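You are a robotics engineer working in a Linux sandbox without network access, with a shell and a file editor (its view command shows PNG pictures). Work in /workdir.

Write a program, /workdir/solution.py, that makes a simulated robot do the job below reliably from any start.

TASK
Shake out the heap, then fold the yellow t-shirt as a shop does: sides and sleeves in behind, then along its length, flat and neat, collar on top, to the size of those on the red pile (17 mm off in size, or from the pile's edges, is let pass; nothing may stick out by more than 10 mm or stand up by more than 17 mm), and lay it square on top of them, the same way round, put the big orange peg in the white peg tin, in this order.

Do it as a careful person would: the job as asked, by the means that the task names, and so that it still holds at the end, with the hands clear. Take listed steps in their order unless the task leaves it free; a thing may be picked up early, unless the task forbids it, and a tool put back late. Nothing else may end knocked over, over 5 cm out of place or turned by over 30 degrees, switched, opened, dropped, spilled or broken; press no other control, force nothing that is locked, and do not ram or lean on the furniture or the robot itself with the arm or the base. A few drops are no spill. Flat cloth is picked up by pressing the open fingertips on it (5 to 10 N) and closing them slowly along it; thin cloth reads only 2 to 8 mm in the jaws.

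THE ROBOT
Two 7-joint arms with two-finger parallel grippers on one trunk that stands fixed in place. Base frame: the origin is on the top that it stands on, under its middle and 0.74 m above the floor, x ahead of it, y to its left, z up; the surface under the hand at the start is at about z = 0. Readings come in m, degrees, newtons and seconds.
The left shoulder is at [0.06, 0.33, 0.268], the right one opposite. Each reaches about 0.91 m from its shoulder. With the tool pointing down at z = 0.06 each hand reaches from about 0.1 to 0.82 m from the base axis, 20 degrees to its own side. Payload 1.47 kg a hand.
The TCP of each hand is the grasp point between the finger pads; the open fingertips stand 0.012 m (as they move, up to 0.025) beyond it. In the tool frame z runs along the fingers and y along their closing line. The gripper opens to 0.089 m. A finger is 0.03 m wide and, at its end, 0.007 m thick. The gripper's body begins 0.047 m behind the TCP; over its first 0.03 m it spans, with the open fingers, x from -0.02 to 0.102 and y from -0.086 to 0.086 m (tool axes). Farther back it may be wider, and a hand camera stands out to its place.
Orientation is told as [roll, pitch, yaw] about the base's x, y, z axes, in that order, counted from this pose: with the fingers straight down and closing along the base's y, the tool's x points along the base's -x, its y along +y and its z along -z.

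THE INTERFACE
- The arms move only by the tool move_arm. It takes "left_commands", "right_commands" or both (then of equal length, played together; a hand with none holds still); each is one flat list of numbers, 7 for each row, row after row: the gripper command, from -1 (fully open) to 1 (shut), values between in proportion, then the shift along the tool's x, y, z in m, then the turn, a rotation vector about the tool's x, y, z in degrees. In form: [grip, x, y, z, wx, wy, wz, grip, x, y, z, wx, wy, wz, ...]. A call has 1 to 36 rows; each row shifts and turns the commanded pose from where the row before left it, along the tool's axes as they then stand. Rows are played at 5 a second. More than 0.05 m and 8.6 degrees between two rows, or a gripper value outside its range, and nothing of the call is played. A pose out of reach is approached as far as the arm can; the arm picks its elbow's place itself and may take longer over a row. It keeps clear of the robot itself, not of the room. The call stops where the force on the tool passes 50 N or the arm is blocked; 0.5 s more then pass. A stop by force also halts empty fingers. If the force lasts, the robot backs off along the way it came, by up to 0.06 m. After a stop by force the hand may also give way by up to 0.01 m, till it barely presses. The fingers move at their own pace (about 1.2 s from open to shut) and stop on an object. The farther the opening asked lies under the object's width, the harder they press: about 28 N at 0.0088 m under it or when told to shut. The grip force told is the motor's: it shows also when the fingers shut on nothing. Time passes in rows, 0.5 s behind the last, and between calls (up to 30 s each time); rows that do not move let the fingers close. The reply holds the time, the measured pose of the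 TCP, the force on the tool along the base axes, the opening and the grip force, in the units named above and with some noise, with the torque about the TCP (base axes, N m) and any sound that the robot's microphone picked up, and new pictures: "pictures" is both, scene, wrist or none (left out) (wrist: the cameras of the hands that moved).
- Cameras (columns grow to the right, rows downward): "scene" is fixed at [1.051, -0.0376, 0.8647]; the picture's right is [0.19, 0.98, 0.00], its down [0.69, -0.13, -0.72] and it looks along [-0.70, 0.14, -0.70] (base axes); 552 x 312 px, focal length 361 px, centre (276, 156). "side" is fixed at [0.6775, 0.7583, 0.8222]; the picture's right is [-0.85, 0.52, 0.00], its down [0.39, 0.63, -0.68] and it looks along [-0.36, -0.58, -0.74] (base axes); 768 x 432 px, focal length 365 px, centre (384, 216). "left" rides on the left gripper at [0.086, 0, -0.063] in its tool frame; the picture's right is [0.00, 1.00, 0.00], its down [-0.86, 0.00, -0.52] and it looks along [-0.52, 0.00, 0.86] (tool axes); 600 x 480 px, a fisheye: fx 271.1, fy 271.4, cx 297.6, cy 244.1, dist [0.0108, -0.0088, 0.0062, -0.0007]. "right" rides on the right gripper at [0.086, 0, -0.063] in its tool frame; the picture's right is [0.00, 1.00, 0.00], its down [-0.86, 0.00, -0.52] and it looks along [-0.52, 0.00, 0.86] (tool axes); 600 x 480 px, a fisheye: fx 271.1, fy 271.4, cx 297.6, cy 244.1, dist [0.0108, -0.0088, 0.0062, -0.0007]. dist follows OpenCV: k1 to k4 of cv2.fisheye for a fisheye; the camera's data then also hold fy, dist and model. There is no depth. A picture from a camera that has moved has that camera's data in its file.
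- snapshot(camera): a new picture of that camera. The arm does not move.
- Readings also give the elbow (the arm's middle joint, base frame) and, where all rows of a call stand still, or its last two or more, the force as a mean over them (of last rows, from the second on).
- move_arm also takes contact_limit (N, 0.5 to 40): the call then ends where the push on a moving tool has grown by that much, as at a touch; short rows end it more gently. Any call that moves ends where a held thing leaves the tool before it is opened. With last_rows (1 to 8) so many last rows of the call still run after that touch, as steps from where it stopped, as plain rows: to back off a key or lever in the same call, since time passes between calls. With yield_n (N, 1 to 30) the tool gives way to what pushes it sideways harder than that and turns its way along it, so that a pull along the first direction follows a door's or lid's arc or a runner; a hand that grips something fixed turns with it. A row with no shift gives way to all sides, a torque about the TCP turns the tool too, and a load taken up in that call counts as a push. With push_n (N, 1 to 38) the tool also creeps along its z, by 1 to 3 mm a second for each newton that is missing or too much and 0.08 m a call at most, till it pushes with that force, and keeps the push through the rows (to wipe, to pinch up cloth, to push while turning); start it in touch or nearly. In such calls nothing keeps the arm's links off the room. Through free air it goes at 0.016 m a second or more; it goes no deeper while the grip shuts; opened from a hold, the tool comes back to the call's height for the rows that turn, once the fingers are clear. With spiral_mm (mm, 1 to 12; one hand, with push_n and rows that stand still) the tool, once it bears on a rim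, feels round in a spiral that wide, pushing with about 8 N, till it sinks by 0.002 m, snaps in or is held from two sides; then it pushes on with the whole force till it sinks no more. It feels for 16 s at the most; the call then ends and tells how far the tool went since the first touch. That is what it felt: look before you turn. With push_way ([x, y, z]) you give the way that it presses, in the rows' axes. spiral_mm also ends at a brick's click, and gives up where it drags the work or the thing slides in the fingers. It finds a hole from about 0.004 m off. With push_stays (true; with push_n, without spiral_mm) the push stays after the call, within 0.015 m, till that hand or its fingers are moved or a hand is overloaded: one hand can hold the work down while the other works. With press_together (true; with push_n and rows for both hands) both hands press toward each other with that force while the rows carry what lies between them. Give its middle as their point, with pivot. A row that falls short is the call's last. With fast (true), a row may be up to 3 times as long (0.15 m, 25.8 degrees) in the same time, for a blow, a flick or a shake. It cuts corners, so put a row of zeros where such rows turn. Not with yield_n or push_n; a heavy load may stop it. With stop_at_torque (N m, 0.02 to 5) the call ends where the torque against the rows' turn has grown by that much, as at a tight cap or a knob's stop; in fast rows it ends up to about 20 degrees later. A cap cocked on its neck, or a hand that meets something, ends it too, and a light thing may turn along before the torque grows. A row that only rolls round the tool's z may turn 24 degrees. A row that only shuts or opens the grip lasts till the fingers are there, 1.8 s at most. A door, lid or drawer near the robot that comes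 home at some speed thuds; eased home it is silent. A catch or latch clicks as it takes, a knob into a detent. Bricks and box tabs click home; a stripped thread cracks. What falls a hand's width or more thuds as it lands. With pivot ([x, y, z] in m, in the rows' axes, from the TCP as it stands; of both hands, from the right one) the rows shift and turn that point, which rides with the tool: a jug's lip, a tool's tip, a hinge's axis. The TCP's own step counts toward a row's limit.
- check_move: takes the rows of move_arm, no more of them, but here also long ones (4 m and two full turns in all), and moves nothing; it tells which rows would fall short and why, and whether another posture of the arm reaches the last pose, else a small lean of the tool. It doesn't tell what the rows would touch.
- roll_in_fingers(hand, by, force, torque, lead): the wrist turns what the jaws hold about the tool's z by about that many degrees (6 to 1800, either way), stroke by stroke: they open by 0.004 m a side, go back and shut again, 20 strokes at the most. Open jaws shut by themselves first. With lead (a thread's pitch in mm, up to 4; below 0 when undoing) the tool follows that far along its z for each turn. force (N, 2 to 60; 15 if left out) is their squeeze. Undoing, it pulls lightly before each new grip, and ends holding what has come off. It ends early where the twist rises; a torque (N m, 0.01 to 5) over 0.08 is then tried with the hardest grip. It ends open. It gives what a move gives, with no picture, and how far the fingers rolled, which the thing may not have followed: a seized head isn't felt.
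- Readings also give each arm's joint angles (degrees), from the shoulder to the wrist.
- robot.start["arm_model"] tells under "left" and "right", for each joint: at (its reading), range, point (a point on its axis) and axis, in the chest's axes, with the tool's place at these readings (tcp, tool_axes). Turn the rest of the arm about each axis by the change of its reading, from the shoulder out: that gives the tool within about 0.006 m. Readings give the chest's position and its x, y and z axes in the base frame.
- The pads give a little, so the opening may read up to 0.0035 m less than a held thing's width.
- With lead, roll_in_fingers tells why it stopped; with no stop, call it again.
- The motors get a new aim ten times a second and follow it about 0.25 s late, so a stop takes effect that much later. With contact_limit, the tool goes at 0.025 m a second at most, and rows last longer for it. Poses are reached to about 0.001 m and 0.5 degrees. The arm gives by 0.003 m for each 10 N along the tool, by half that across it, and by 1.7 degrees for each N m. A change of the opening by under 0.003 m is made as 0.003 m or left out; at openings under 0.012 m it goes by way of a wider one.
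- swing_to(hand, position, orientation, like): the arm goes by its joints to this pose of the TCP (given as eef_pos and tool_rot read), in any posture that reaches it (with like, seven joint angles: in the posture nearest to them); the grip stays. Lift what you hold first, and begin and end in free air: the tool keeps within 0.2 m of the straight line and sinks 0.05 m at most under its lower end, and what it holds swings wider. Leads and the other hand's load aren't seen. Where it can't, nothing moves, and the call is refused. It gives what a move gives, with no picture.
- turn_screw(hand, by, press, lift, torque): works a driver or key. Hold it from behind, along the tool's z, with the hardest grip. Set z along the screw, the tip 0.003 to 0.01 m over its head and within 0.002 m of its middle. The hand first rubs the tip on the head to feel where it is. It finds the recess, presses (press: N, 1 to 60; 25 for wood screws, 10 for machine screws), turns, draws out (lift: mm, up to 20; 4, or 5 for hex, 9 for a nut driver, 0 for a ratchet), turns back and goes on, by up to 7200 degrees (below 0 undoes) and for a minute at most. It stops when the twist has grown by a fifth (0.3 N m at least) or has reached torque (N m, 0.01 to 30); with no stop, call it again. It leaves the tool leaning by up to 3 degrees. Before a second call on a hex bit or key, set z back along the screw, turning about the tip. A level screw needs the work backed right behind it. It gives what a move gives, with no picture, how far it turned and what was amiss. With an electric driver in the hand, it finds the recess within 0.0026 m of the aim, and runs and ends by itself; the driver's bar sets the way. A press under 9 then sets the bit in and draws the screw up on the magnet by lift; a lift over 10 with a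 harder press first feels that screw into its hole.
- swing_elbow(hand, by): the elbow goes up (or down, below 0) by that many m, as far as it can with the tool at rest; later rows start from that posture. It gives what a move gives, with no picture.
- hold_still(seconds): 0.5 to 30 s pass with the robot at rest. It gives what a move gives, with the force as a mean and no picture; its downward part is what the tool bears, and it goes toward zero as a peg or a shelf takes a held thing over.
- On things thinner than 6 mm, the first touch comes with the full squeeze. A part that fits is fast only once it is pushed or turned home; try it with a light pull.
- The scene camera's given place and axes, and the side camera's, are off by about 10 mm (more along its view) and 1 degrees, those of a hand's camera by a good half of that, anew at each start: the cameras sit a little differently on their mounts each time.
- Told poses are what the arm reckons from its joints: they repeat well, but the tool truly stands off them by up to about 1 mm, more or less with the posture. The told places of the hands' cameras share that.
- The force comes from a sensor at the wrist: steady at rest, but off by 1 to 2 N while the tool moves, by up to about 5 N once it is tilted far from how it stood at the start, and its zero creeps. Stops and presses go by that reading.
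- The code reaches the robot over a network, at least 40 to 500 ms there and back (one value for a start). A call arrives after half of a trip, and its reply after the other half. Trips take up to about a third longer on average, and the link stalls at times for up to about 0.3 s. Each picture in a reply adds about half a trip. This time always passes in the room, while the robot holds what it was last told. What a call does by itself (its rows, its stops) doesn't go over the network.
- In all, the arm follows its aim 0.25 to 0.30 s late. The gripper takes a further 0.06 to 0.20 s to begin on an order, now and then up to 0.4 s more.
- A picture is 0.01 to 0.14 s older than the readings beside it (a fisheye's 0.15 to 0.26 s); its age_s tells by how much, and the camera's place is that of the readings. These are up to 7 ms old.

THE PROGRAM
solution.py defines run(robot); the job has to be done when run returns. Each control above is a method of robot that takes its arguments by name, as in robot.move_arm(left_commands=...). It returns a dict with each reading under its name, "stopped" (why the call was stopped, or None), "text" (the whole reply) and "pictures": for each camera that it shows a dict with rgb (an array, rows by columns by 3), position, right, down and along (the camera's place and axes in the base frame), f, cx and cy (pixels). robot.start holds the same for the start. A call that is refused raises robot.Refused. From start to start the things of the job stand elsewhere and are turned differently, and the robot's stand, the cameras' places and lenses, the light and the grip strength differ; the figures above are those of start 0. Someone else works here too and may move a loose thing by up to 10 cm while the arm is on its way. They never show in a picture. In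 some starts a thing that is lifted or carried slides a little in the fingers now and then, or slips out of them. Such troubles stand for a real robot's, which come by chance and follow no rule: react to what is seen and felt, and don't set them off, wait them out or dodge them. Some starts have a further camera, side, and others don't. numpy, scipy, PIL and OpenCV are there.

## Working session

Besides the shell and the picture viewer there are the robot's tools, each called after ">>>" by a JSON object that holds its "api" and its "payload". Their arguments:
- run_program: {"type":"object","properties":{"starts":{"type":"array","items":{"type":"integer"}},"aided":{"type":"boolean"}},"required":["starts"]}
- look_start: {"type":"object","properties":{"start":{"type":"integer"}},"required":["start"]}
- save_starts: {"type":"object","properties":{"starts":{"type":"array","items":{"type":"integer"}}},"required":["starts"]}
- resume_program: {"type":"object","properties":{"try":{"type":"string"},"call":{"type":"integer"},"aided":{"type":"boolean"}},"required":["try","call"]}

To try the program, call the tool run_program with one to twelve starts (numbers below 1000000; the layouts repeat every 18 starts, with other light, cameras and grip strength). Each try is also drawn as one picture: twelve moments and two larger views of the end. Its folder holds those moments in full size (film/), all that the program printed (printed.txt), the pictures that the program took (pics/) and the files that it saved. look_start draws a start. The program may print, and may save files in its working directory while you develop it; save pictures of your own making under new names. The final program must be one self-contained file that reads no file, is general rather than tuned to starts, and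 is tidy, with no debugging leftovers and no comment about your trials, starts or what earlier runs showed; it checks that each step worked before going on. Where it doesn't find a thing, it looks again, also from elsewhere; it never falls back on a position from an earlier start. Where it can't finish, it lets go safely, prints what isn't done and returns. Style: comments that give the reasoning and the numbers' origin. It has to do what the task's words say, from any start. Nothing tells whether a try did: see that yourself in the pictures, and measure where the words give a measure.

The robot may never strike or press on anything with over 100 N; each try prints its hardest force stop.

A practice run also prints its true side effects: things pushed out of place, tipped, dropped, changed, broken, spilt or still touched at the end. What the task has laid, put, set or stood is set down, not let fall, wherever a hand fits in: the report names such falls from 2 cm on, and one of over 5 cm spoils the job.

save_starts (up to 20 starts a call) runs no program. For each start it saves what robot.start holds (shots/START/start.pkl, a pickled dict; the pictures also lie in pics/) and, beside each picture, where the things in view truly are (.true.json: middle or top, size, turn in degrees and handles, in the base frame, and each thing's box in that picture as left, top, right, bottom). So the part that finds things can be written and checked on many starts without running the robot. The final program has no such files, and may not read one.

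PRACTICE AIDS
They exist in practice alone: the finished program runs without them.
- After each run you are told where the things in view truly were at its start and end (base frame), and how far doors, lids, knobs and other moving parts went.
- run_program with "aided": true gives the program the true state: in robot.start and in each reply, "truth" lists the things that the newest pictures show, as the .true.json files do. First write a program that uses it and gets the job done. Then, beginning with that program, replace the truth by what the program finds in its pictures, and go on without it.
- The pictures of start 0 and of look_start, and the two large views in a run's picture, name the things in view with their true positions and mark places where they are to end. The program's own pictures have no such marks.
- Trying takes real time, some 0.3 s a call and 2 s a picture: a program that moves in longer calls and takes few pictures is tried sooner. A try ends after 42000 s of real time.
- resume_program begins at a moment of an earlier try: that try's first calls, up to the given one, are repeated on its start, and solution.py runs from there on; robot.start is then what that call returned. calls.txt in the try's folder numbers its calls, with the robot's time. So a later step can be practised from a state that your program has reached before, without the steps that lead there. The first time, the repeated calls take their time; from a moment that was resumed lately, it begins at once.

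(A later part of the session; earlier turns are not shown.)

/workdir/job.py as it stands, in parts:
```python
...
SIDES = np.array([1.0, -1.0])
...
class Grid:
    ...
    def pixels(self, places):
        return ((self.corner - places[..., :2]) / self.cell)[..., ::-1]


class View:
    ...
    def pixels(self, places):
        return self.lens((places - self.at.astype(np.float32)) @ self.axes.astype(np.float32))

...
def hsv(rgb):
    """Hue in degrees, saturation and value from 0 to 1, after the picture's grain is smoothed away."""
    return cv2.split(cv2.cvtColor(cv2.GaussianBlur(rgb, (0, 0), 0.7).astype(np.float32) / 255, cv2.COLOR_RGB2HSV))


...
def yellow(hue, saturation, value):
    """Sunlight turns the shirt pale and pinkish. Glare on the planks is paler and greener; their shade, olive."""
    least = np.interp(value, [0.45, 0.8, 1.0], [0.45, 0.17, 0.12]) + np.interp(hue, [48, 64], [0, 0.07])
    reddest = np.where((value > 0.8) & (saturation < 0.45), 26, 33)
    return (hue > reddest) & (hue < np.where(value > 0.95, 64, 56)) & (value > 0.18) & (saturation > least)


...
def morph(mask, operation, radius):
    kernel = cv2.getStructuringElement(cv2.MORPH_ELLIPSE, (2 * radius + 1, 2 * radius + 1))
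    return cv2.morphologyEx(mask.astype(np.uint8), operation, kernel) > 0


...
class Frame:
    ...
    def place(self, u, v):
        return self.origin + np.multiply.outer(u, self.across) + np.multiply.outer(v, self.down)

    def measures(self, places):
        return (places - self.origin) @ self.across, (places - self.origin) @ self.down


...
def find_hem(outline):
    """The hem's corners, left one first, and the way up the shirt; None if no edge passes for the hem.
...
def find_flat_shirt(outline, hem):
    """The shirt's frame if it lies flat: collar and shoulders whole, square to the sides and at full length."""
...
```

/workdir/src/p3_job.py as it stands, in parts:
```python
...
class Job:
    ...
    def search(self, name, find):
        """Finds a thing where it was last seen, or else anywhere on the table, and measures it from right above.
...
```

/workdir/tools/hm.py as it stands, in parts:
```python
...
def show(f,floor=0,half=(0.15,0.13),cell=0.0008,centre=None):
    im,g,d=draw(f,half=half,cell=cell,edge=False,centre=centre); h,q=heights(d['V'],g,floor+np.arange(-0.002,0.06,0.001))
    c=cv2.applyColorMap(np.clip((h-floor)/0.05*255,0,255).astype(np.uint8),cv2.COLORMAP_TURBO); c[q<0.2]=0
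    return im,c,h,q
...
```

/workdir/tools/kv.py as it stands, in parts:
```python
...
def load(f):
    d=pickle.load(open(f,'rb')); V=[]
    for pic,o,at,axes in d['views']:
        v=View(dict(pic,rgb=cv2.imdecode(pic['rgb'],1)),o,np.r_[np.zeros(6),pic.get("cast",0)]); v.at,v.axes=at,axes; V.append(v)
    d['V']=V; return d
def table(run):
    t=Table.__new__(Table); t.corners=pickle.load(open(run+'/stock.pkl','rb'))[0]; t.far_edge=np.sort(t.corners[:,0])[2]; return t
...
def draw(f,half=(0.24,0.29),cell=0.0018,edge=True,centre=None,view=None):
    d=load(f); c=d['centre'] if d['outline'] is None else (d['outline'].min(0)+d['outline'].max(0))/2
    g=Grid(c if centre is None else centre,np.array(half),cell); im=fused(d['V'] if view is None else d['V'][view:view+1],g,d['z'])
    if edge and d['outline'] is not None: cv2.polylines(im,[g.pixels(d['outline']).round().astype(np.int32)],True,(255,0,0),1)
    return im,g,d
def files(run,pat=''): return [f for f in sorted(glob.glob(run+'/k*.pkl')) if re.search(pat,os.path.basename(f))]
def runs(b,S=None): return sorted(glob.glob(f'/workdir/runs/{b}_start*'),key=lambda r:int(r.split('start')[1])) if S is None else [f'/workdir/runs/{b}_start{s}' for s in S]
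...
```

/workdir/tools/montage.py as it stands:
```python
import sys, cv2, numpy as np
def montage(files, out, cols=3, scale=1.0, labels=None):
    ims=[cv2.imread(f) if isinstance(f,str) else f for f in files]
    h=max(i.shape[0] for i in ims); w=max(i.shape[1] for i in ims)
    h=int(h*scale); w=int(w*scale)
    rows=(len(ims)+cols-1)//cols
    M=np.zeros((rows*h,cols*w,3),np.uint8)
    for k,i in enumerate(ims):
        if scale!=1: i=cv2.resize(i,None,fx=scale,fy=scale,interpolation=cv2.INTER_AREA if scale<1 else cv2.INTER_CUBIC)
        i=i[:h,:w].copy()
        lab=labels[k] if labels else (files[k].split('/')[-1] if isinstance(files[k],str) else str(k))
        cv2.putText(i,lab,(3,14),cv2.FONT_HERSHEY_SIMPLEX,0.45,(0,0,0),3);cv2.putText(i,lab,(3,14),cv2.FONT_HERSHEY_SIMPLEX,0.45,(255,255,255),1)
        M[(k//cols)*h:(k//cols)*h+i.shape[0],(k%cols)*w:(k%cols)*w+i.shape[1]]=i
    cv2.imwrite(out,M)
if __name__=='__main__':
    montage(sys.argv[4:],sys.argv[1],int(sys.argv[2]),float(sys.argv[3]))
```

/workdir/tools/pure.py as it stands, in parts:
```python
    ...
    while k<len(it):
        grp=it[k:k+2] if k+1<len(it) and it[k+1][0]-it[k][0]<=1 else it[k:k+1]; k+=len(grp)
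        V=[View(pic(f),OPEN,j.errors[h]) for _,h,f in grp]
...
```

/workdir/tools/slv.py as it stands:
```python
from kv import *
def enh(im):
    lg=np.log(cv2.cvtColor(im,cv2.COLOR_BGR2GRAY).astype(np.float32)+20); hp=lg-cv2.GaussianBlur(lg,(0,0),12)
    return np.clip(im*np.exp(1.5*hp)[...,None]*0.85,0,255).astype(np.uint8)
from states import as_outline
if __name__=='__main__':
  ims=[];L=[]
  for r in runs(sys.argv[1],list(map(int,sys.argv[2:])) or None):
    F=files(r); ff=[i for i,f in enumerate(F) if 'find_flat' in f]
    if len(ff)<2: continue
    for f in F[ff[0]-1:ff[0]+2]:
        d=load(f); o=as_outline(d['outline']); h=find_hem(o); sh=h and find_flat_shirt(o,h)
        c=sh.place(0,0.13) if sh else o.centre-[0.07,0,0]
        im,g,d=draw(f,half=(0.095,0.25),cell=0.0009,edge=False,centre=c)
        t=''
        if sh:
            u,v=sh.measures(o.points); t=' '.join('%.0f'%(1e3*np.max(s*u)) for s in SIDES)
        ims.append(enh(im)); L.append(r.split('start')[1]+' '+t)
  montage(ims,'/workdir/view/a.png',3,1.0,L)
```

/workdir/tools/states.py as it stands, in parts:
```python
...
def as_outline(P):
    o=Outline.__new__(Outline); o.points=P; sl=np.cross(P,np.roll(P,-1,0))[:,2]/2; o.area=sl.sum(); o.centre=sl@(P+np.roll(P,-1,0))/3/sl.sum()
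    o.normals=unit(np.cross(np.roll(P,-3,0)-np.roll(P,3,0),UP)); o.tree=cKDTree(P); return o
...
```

View /workdir/view/a.png

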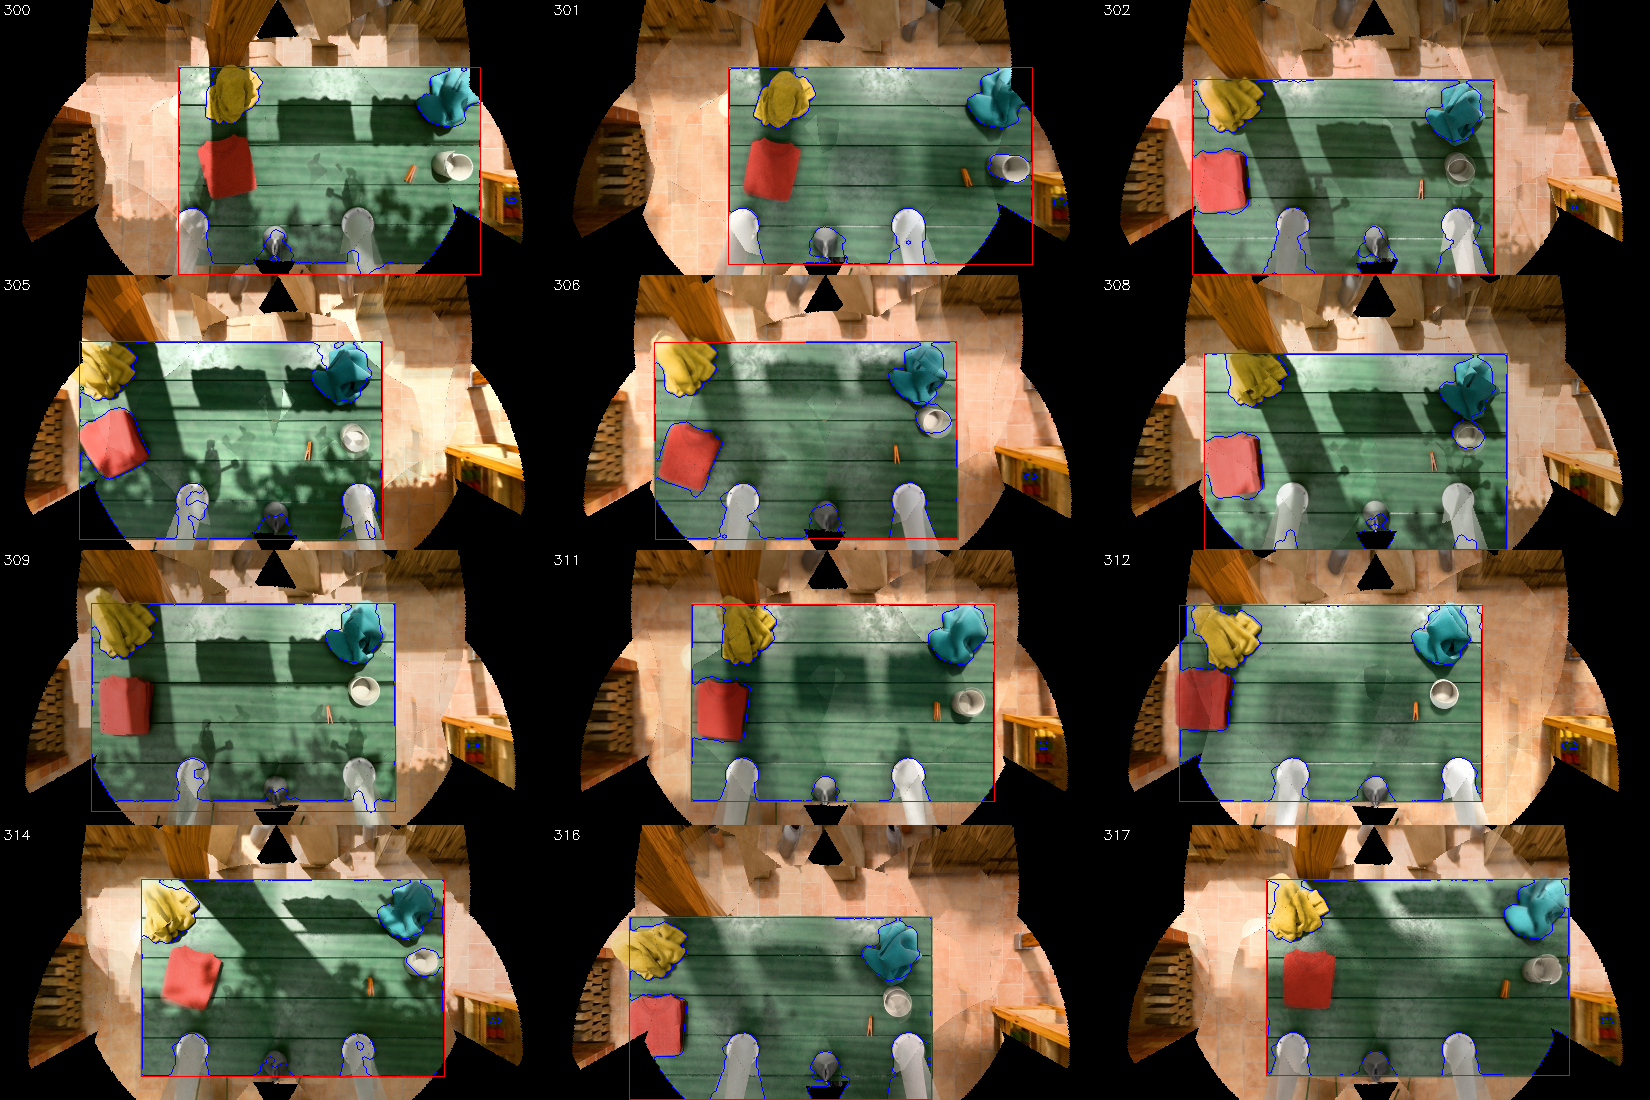

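```bash
cd /workdir/tools; ls ../runs/027_start311/pics | grep png | tail -24 | tr '\n' ' '; sed -i 's/it\[k+1\]\[0\]-it\[k\]\[0\]<=1 else/it[k+1][0]-it[k][0]<=(2 if it[k][1]==it[k+1][1]=="left" else 1) else/' pure.py; (python3 pure.py 027 300 301 302 305 306 308 > /tmp/a.txt 2>&1 &) ; python3 pure.py 027 309 311 312 314 316 317; sleep 8; cat /tmp/a.txt;  python3 - <<'E'
from kv import *
ims=[];L=[]
for r in runs('027'):
    f=files(r,'laid')[-1]; d=load(f); print(r[-3:],len(d['V']),np.ptp(d['outline'],axis=0))
    im,g,_=draw(f,half=(.2,.2),cell=.0016); cv2.polylines(im,[g.pixels(table(r).corners).round().astype(np.int32)],True,(0,0,255),1); ims.append(im); L.append(r[-3:])
montage(ims,'/workdir/view/a.png',6,1.0,L)
E
```

```text
125_left.png 125_right.png 128_left.png 129_left.png 137_left.png 138_left.png 140_left.png 140_right.png 151_left.png 152_left.png 159_left.png 160_left.png 161_left.png 162_left.png 171_left.png 173_left.png 176_right.png 177_right.png 178_right.png 179_right.png 180_right.png 185_right.png 189_right.png 191_right.png 309 lane 0.065 red shi shi shi shi shi shi shi shi pac red red pac lai lai lai lai v v v v v
311 lane 0.000 red shi shi shi shi shi shi shi shi shi pac red red pac lai lai lai lai v v v v v v
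312 lane 0.115 red shi shi shi shi shi shi red shi shi shi shi shi shi shi shi shi pac red red pac lai lai lai v v v v v
314 lane -0.045 red shi shi shi shi shi shi shi shi pac red red pac lai lai lai v v v v v
316 lane 0.105 red shi shi shi shi shi shi shi shi pac red red red pac lai lai lai lai lai v v v v v
317 lane -0.095 red shi shi shi shi shi shi shi shi shi pac red red pac lai lai lai v v v v v v
300 lane -0.165 red shi shi shi shi shi shi shi shi shi pac red red red pac lai lai lai lai lai v v v v v v v
301 lane -0.155 red shi shi shi shi shi shi shi shi shi pac red red red pac lai lai lai lai lai v v v v v
302 lane 0.100 red shi shi shi shi shi shi shi shi pac red red red pac lai lai lai lai lai v v v v v v
305 lane 0.145 red shi shi shi shi shi shi shi shi pac red red pac lai lai lai lai v v v v v
306 lane 0.005 red shi shi shi shi shi shi shi shi pac red red red pac lai lai lai lai lai v v v v v
308 lane 0.050 red shi shi shi shi shi shi shi shi pac red red red pac lai lai lai lai lai v v v v v v v v v v v
300 2 [0.253 0.231 0.   ]
301 2 [0.242 0.201 0.   ]
302 2 [0.257 0.229 0.   ]
305 2 [0.267 0.257 0.   ]
306 2 [0.25  0.238 0.   ]
308 2 [0.249 0.206 0.   ]
309 2 [0.236 0.186 0.   ]
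311 2 [0.23  0.201 0.   ]
312 2 [0.229 0.192 0.   ]
314 2 [0.248 0.213 0.   ]
316 2 [0.241 0.198 0.   ]
317 2 [0.231 0.196 0.   ]
```

View /workdir/view/a.png

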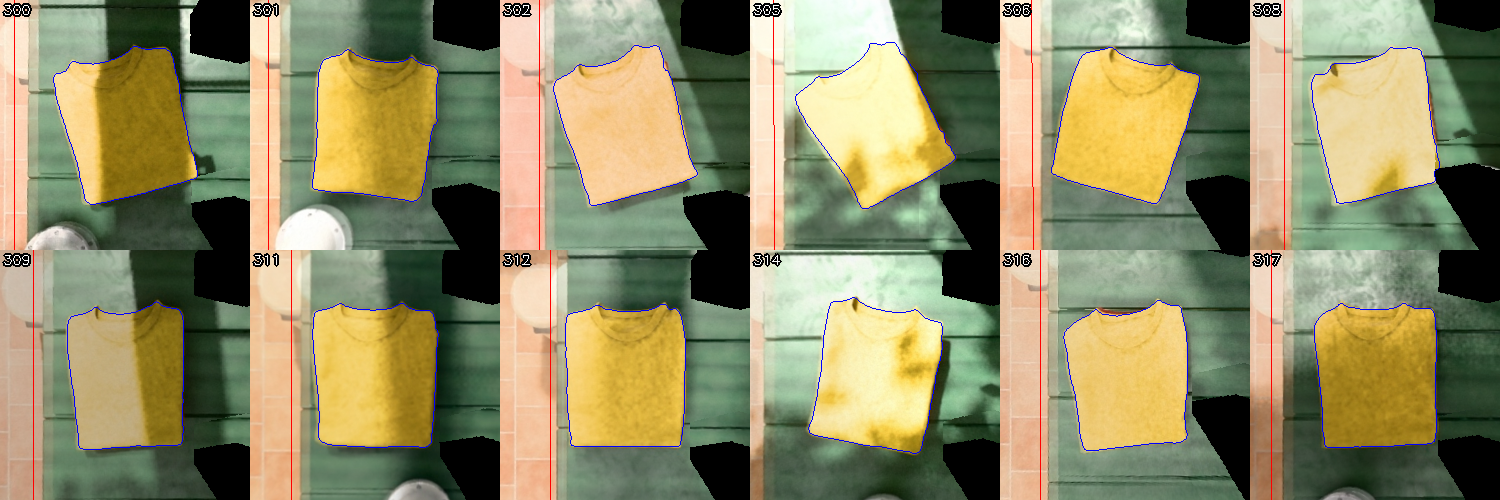

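```bash
cd /workdir/tools; cat hm.py; cat > hs2.py <<'E'
"""hs2.py batch: heights from the last laid pair"""
from hm import *
b=sys.argv[1]; S=list(map(int,sys.argv[2:])) or None; ims=[];L=[]
for r in runs(b,S):
    F=[f for f in files(r,'laid') if len(load(f)['V'])==2]
    if not F: continue
    fl=.042
    im,c,h,q=show(F[-1],fl,half=(0.14,0.125),cell=.001)
    m=morph(yellow(*hsv(im[...,::-1].copy())),cv2.MORPH_ERODE,12)&(q>.3); hh=ndimage.median_filter(h,7)[m]-fl
    ims+=[im,c]; L+=[r.split('start')[1],'med %.0f p99 %.0f n%.0f%%'%(np.median(hh)*1e3,np.percentile(hh,99)*1e3,m.sum()/340)]
montage(ims,'/workdir/view/a.png',6,1.0,L)
E
python3 hs2.py 027
```

```text
from kv import *
def heights(V, g, zs, win=4):
    cost=[]
    for z in zs:
        M=[]
        for v in V:
            rgb,seen=v.onto(g,z); a=np.log(rgb.astype(np.float32).sum(-1)+30); a=cv2.GaussianBlur(a,(0,0),0.7)-cv2.GaussianBlur(a,(0,0),4); M.append(a)
        b=lambda x:cv2.GaussianBlur(x,(0,0),win)
        cost.append(b(M[0]*M[1])/np.sqrt(b(M[0]**2)*b(M[1]**2)+1e-9))
    C=np.array(cost); C=ndimage.gaussian_filter(C,(0.7,2,2))
    return zs[C.argmax(0)],C.max(0)
def show(f,floor=0,half=(0.15,0.13),cell=0.0008,centre=None):
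    im,g,d=draw(f,half=half,cell=cell,edge=False,centre=centre); h,q=heights(d['V'],g,floor+np.arange(-0.002,0.06,0.001))
    c=cv2.applyColorMap(np.clip((h-floor)/0.05*255,0,255).astype(np.uint8),cv2.COLORMAP_TURBO); c[q<0.2]=0
    return im,c,h,q
if __name__=='__main__':
    ims=[]
    for f,fl in ((files(runs('017',[17])[0],'fold_length')[0],0),(files(runs('017',[17])[0],'_stack')[0],0.042),(files(runs('017',[17])[0],'_pat')[0],0.042)):
        im,c,h,q=show(f,fl,half=(0.15,0.14)); ims+=[im,c]
    for s in (2,3,9):
        f=files(runs('017',[s])[0],'fold_sides')[-1]; im,c,h,q=show(f,0,half=(0.225,0.21),cell=0.0012); ims+=[im,c]
    montage(ims,'/workdir/view/a.png',4,1.0,['']*len(ims))
```

View /workdir/view/a.png

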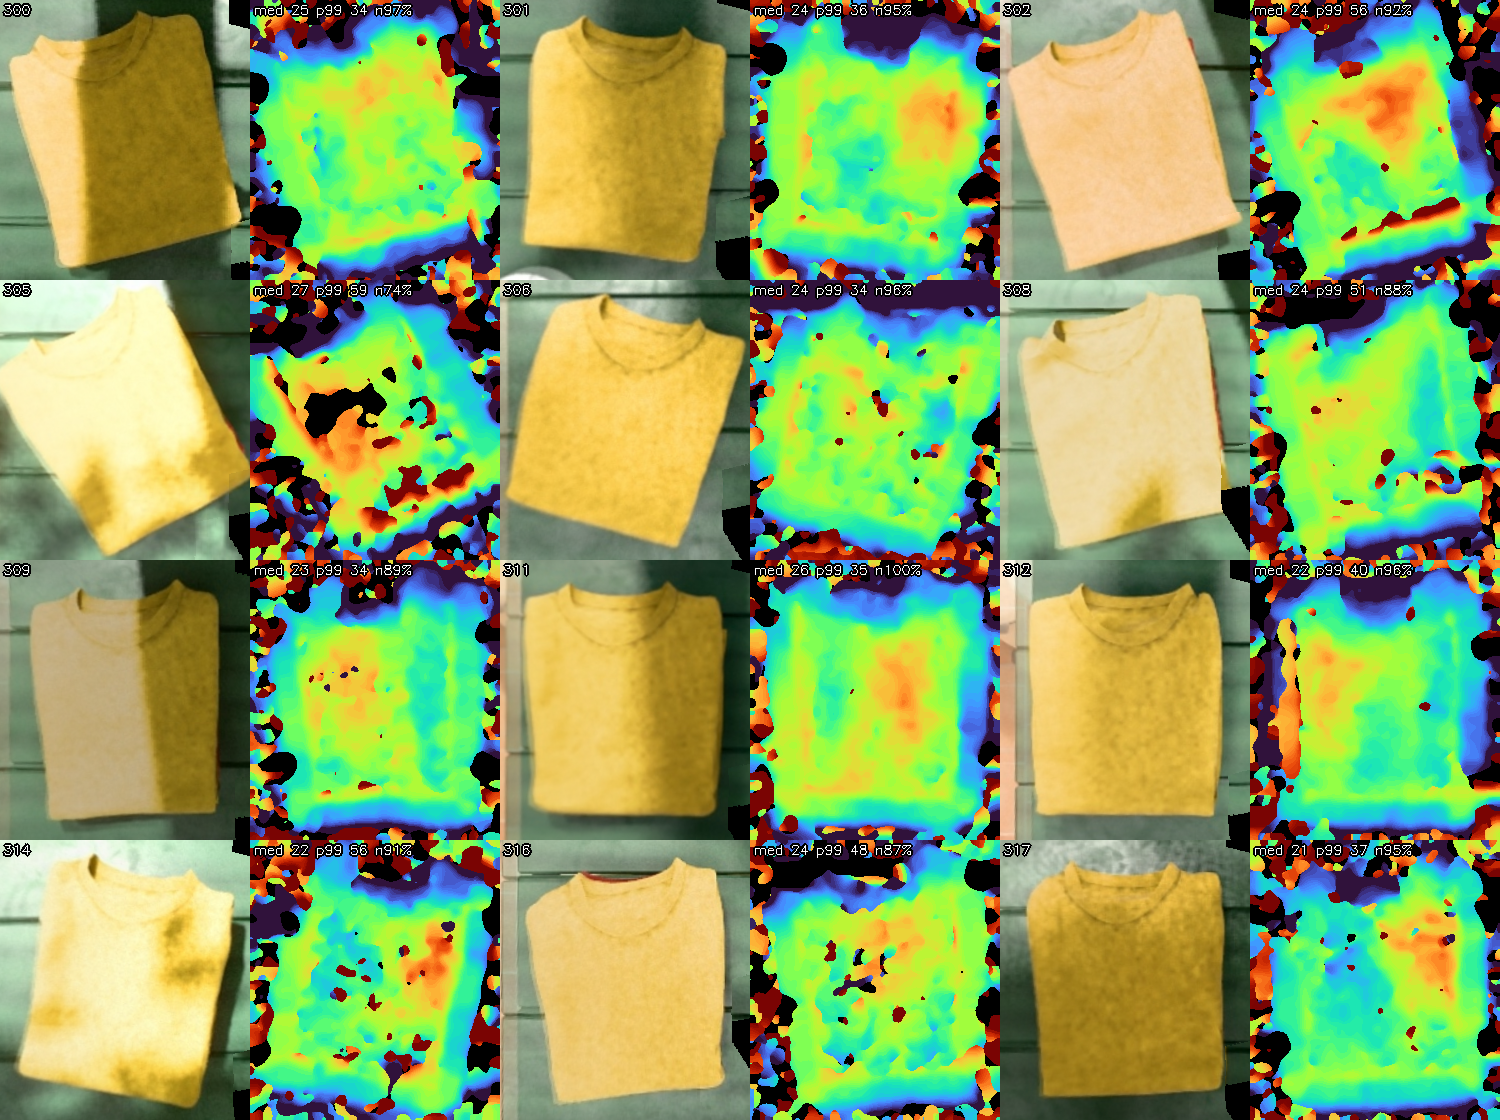

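```bash
cd /workdir/tools; cat > slv3.py <<'E'
from kv import *
from slv import enh
from states import as_outline
ims=[];L=[]
for r in runs(sys.argv[1],list(map(int,sys.argv[2:])) or None):
    F=files(r); i=[k for k,f in enumerate(F) if 'packet' in f][0]
    sh=None
    for f in F[i-5:i]:
        d=load(f); o=as_outline(d['outline']); h=find_hem(o); s2=h and find_flat_shirt(o,h); sh=s2 or sh
        c=sh.place(0,0.14) if sh else o.centre-[0.07,0,0]
        im,g,d=draw(f,half=(0.12,0.25 if s2 else .25),cell=0.0015,edge=False,centre=c)
        t=''
        if s2:
            u,v=sh.measures(o.points); t=' '.join('%.0f'%(1e3*np.max(s*u)) for s in SIDES)
        ims.append(enh(im)); L.append(r.split('start')[1]+' '+t)
montage(ims,'/workdir/view/a.png',5,1.0,L)
E
python3 slv3.py 027 302 305 314 317 301 311 300 306
```

```text
(no output)
```

View /workdir/view/a.png

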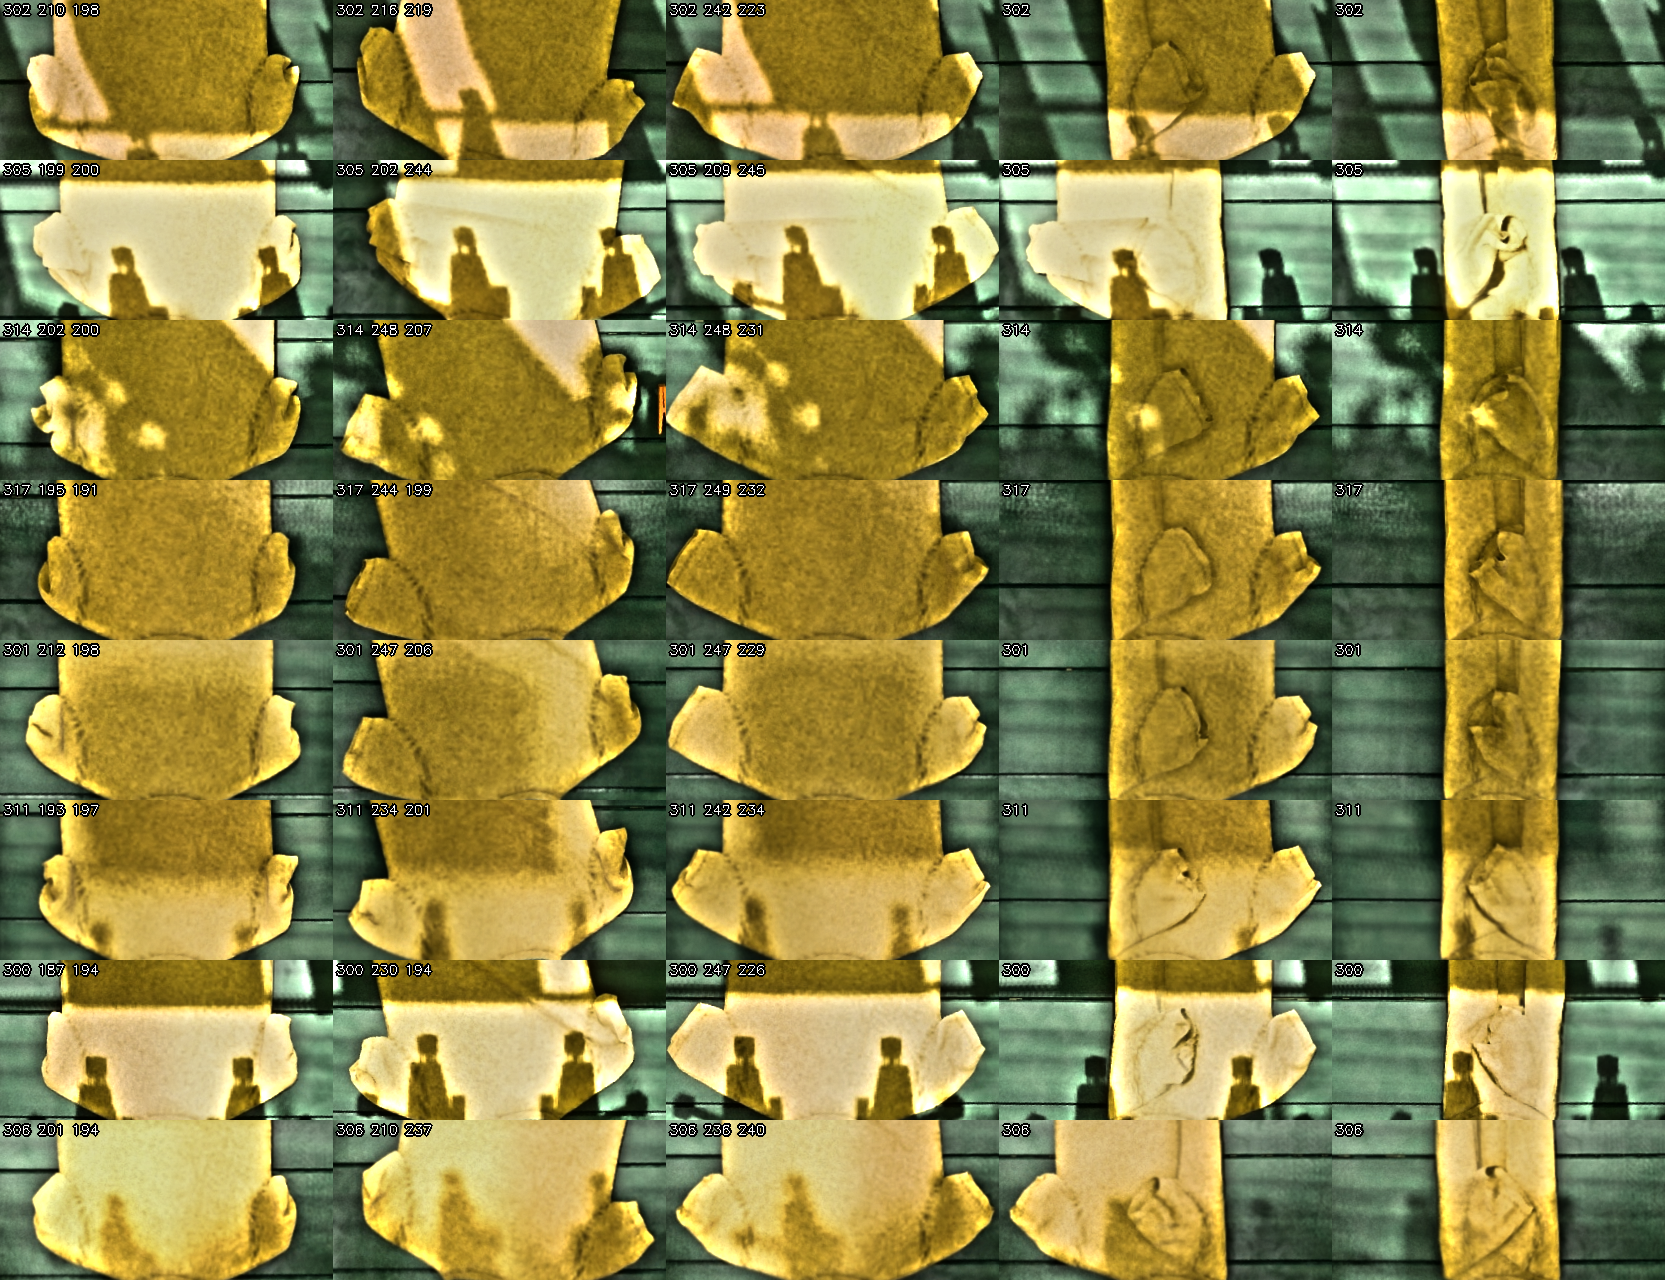

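```bash
cd /workdir; for v in 020 021 022 023 024 025 026; do echo "=== $v"; python3 - $v <<'E'
import sys,re,os
p='old/src_%s/p3_job.py'%sys.argv[1]
if os.path.exists(p):
    s=open(p).read()
    m=re.search(r'    def (free_sleeves|pull_out|tug|smooth_sleeves).*?(?=\n    # -----|\n    def fold_side)',s,re.S)
    print(m.group(0) if m else re.findall(r'def (\w+)',s))
E
done 2>&1 | head -220; for e in 021 022 023 024; do echo "--- e$e"; cat exp/e$e.py | head -40; done
```

```text
=== 020
    def free_sleeves(self, shirt, outline):
        """Drags the shirt to one side and back: the sleeve that trails rolls out from under itself."""
        for side in (int(self.roomy_side), -int(self.roomy_side)):
            # Pulled by a sleeve, the shirt creeps toward its collar; pulling a little the other way offsets that.
            outward = side * LEFTWARD
            move = self.take(self.alone(BOTH[side < 0]), self.sleeve(shirt, outline, side), -outward, 0,
                             heights=SIDE_HEIGHTS)
            move.by((outward + heading(0) / 4) * SLEEVE_DRAG + UP * 0.004, step=0.02).release(outward).play()
            self.last_seen["shirt"] = outline.centre + outward * SLEEVE_DRAG * 0.8
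            shirt, outline = self.find_flat()
        return shirt, outline

=== 021
=== 022
    def free_sleeves(self, shirt, outline):
        """Drags the shirt to one side and back: the sleeve that trails rolls out from under itself."""
        for side in (self.roomy_side, -self.roomy_side):
            # Pulled by a sleeve, the shirt creeps toward its collar; pulling a little the other way offsets that.
            outward = side * LEFTWARD
            move = self.take(self.alone(BOTH[side < 0]), self.sleeve(shirt, outline, side), -outward, 0,
                             heights=SIDE_HEIGHTS)
            move.by((outward + heading(0) / 4) * SLEEVE_DRAG + UP * 0.004, step=0.02).release(outward).play()
            self.last_seen["shirt"] = outline.centre + outward * SLEEVE_DRAG * 0.8
            shirt, outline = self.find_flat()
        return shirt, outline

=== 023
    def free_sleeves(self, shirt, outline):
        """Drags the shirt to one side and back: the sleeve that trails rolls out from under itself."""
        for side in (self.roomy_side, -self.roomy_side):
            # Pulled by a sleeve, the shirt creeps toward its collar; pulling a little the other way offsets that.
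            outward = side * LEFTWARD
            move = self.take(self.alone(BOTH[side < 0]), self.sleeve(shirt, outline, side), -outward, 0,
                             heights=SIDE_HEIGHTS)
            move.by((outward + heading(0) / 4) * SLEEVE_DRAG + UP * 0.004, step=0.02).release(outward).play()
            self.last_seen["shirt"] = outline.centre + outward * SLEEVE_DRAG * 0.8
            shirt, outline = self.find_flat()
        return shirt, outline

=== 024
=== 025
=== 026
    def free_sleeves(self, shirt, outline):
        """Hung by its hem, the shirt comes down on its sleeves' tips. One drag to each side frees them."""
        shirt, outline = self.drag(shirt, outline, self.roomy_side, lift=False)
        # The pinch has pressed the first sleeve's tuck too tight for it to roll out by itself.
        return self.drag(shirt, outline, -self.roomy_side, lift=True)

--- e021
def truth(j):
    T = j.arms.call('snapshot', camera='right').get('truth', [])
    if isinstance(T, dict): T = T.get('things', T)
    return ' / '.join('%s %s' % (t['name'][-3:], t['centre']) for t in T if 'peg' in t['name'] and 'centre' in t)
def main(robot):
    j = Job(robot); a = j.arms
    if START in (5, 12, 17):
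        for k in (1, 0): a.swing(BOTH[k], np.array([0.36, 0.28 * SIDES[k], 0.275]), 90 * SIDES[k], 0 * UP)
        j.table = Table.__new__(Table); j.table.far_edge = 0.68; j.lane = {5: 0, 12: -0.165, 17: 0.145}[START]; lane = j.lane
        Move.check_hold = lambda s: s; Job.holding = lambda s: [h for h in BOTH if a.gap[h] < 0.02]
        def trial(tag, edges, inward, yaw, **k):
            a.move(*BOTH).to(np.array([0.41, lane, 0.26]) + 0.11 * PAIR, 90 * SIDES, 0 * UP, OPEN).play()
            for hand in BOTH: a.raise_elbow(hand)
            m = a.move(*BOTH)
            if 'side' in tag:
                side = 1 if tag[-1] == 'L' else -1; ready = edges + UP * 0.14; ready[int(side > 0), 1] = lane - side * 0.08; m.to(ready, 0, 0 * UP)
            _by = Move.by
            Move.by = lambda s, sh, **o: s
            try: j.take(m, edges, inward, yaw, **k); out = [(a.reading[x + '_ft_force'][2], a.pose(x)[2].round(4), a.pose(x)[4:6].round().tolist()) for x in BOTH]
            except Setback as e: out = str(e)[:90]
            Move.by = _by
            print(tag, re.sub('np.float64', '', str(out)), file=sys.stderr); a.move(*BOTH).by(UP * 0.1).play(); j.part()
        if START == 5:
            for gap in (0.036, 0):
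                out = []
                for lean in (0, 10, 20, 30, -15):
                    m = a.move('left').to([0.5, 0.1, 0.04], 0, lean * heading(0), gap).wait(4).to([0.5, 0.1, 0.012]); m.play()
                    m.to([0.5, 0.1, -0.012], step=0.001).play(contact_limit=2); m.wait(2).play(); out.append((lean, round(float(a.pose('left')[2]), 4), a.reading['left_ft_force'][2])); m.by(UP * 0.03).play()
                print(gap, out, file=sys.stderr)
        trial('sideL', np.array([[0.32, lane + 0.215, 0], [0.56, lane + 0.16, 0]]), heading(-90), 0, heights=SIDE_HEIGHTS)
        trial('sideR', np.array([[0.56, lane - 0.16, 0], [0.32, lane - 0.215, 0]]), heading(90), 0, heights=SIDE_HEIGHTS)
        for x in (0.18, 0.2): trial('collar', np.array([x, lane, 0]) + 0.075 * PAIR, heading(0), 90 * SIDES, inside=0.033, heights=COLLAR_HEIGHTS)
        trial('carry', np.array([0.40, lane, 0]) + 0.064 * PAIR, heading(0), 90 * SIDES, inside=0.028, heights=(-0.001, 0.008))
        trial('relay', np.array([0.245, lane + 0.225, 0.09]) + 0.064 * PAIR, heading(0), 90 * SIDES, inside=0.028, heights=(0.002, 0.006))
        return
    j.survey()
    lg = j.let_go
    def let_go(): lg(); print('slip?', truth(j), file=sys.stderr)
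    j.let_go = let_go
    print(j.attempt(j.put_peg_away, 4), round(a.reading['clock']), file=sys.stderr)
--- e022
def say(*a): print(*a, file=sys.stderr); print('SAY', *a)
def stereo(j, tag, spot, z):
    move = j.alone('left'); spot = flat(spot) + UP * (0.2 + z)
    views = j.look(move.to(spot - [0.03, 0.04, 0], 90, 25 * LEFTWARD, OPEN)) + j.look(move.by([0.06, 0, 0]))
    keep('st_' + tag, views, Grid(spot, 0.2, 0.001), z)
def after(name, hook):
    f = getattr(Job, name)
    def w(j, *a, **k):
        r = f(j, *a, **k); hook(j, r, *a); return r
    setattr(Job, name, w)
def size(p): return '%.3f x %.3f out %.3f' % (p.width, p.length, p.sticks_out)
def h_len(j, p, *a): say('folded', size(p), 't', int(j.arms.reading['clock'])); stereo(j, 'packet', p.pose.origin, 0.02)
def h_carry(j, p, old, floor, pile):
    stereo(j, 'stack', p.pose.origin, 0.06)
    say('laid', size(p), 'edge %.3f' % p.edge_miss(pile), np.round(pile.pose.measures(p.pose.origin), 3), '%.1f' % wrap(azimuth(p.frame.down) - azimuth(pile.frame.down)), 'top', _TRUTH.get('Y', {}).get('top_z'))
after('fold_length', h_len); after('carry', h_carry)
_lg = Job.let_go
def lg(j):
    e = sys.exc_info()[1]
    if e: say('SETBACK', traceback.extract_tb(e.__traceback__)[1].name, str(e)[:90]); traceback.print_exc(file=sys.stdout)
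    _lg(j)
Job.let_go = lg
_in = Job.insist
def ins(j, good, flaw):
    if not good: say('FLAW', flaw)
    _in(j, good, flaw)
Job.insist = ins
SCENE = {'carry'}
ROUNDS = 9; FOLDING_TRIES = 1
CARRY_LEAN = {6: 15, 8: 0, 11: -15, 12: 15, 14: 0, 15: -15, 0: 15, 1: 0, 3: -15, 10: 15, 13: 0, 17: -15}[START % 18]
after('fold_sides', lambda j, r, *a: stereo(j, 'strip', r[0].place(0, 0.2), 0.01))
--- e023
def say(*a): print(*a, file=sys.stderr); print('SAY', *a)
def stereo(j, tag, spot, z):
    move = j.alone('left'); spot = flat(spot) + UP * (0.2 + z)
    views = j.look(move.to(spot - [0.03, 0.04, 0], 90, 25 * LEFTWARD, OPEN)) + j.look(move.by([0.06, 0, 0]))
    keep('st_' + tag, views, Grid(spot, 0.2, 0.001), z)
def after(name, hook):
    f = getattr(Job, name)
    def w(j, *a, **k):
        r = f(j, *a, **k); hook(j, r, *a); return r
    setattr(Job, name, w)
def size(p): return '%.3f x %.3f out %.3f' % (p.width, p.length, p.sticks_out)
def h_len(j, p, *a): say('folded', size(p), 't', int(j.arms.reading['clock'])); stereo(j, 'packet', p.pose.origin, 0.02)
def h_carry(j, p, old, floor, pile):
    stereo(j, 'stack', p.pose.origin, 0.06)
    say('laid', size(p), 'edge %.3f' % p.edge_miss(pile), np.round(pile.pose.measures(p.pose.origin), 3), '%.1f' % wrap(azimuth(p.frame.down) - azimuth(pile.frame.down)), 'top', _TRUTH.get('Y', {}).get('top_z'))
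after('fold_length', h_len); after('carry', h_carry)
_lg = Job.let_go
def lg(j):
    e = sys.exc_info()[1]
    if e: say('SETBACK', traceback.extract_tb(e.__traceback__)[1].name, str(e)[:90]); traceback.print_exc(file=sys.stdout)
    _lg(j)
Job.let_go = lg
_in = Job.insist
def ins(j, good, flaw):
    if not good: say('FLAW', flaw)
    _in(j, good, flaw)
Job.insist = ins
SCENE = {'square_up', 'clear_pile'}
ROUNDS = 12
def report(j, tag, p, pile):
    u, v = pile.pose.measures(p.outline.points)
    say(tag, size(p), 'ext %.3f' % p.extent[0], 'over', np.round(1e3 * np.array([-u.min() - pile.width / 2, u.max() - pile.width / 2, -v.min() - pile.length / 2, v.max() - pile.length / 2])), 'top', _TRUTH.get('Y', {}).get('top_z'), j.flaw_of(p, pile) or '')
h_carry = None
Job.carry = Job.carry.__closure__[0].cell_contents
def mend(j, p, pile):
    report(j, 'laid', p, pile); stereo(j, 'stack', p.pose.origin, 0.06)
    if ROUND[0] == 0 and START % 2:
        p = j.carry(p, PILE_TOP, pile); report(j, 'relaid', p, pile); stereo(j, 'relaid', p.pose.origin, 0.06)
    if pile.beyond(p.outline.points).max() < 0.03:
        p = j.square_up(p, pile); report(j, 'squared', p, pile); stereo(j, 'squared', p.pose.origin, 0.06)
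--- e024
def say(*a): print(*a, file=sys.stderr); print('SAY', *a)
def stereo(j, tag, spot, z):
    move = j.alone('left'); spot = flat(spot) + UP * (0.2 + z)
    views = j.look(move.to(spot - [0.03, 0.04, 0], 90, 25 * LEFTWARD, OPEN)) + j.look(move.by([0.06, 0, 0]))
    keep('st_' + tag, views, Grid(spot, 0.2, 0.001), z)
def after(name, hook):
    f = getattr(Job, name)
    def w(j, *a, **k):
        r = f(j, *a, **k); hook(j, r, *a); return r
    setattr(Job, name, w)
def size(p): return '%.3f x %.3f out %.3f' % (p.width, p.length, p.sticks_out)
def h_len(j, p, *a): say('folded', size(p), 't', int(j.arms.reading['clock'])); stereo(j, 'packet', p.pose.origin, 0.02)
def h_carry(j, p, old, floor, pile):
    stereo(j, 'stack', p.pose.origin, 0.06)
    say('laid', size(p), 'edge %.3f' % p.edge_miss(pile), np.round(pile.pose.measures(p.pose.origin), 3), '%.1f' % wrap(azimuth(p.frame.down) - azimuth(pile.frame.down)), 'top', _TRUTH.get('Y', {}).get('top_z'))
after('fold_length', h_len); after('carry', h_carry)
_lg = Job.let_go
def lg(j):
    e = sys.exc_info()[1]
    if e: say('SETBACK', traceback.extract_tb(e.__traceback__)[1].name, str(e)[:90]); traceback.print_exc(file=sys.stdout)
    _lg(j)
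Job.let_go = lg
_in = Job.insist
def ins(j, good, flaw):
    if not good: say('FLAW', flaw)
    _in(j, good, flaw)
Job.insist = ins
ROUNDS = 12
def report(j, tag, p, pile):
    u, v = pile.pose.measures(p.outline.points)
    say(tag, 'first', j.first_side, size(p), 'ext %.3f' % p.extent[0], 'over', np.round(1e3 * np.array([-u.min() - pile.width / 2, u.max() - pile.width / 2, -v.min() - pile.length / 2, v.max() - pile.length / 2])), 'top', _TRUTH.get('Y', {}).get('top_z'), j.flaw_of(p, pile) or '')
Job.carry = Job.carry.__closure__[0].cell_contents
def mend(j, p, pile):
    report(j, 'laid', p, pile); stereo(j, 'stack', p.pose.origin, 0.06)
    if 0.004 < pile.beyond(p.outline.points).max() < 0.03:
        p = j.square_up(p, pile); report(j, 'squared', p, pile); stereo(j, 'squared', p.pose.origin, 0.06)
    return p
Job.mend = mend
def h_drag(j, r, *a):
    u, v = r[0].measures(r[1].points); say('tips %.3f %.3f' % (u.max(), -u.min()), 't', int(j.arms.reading['clock']))
```

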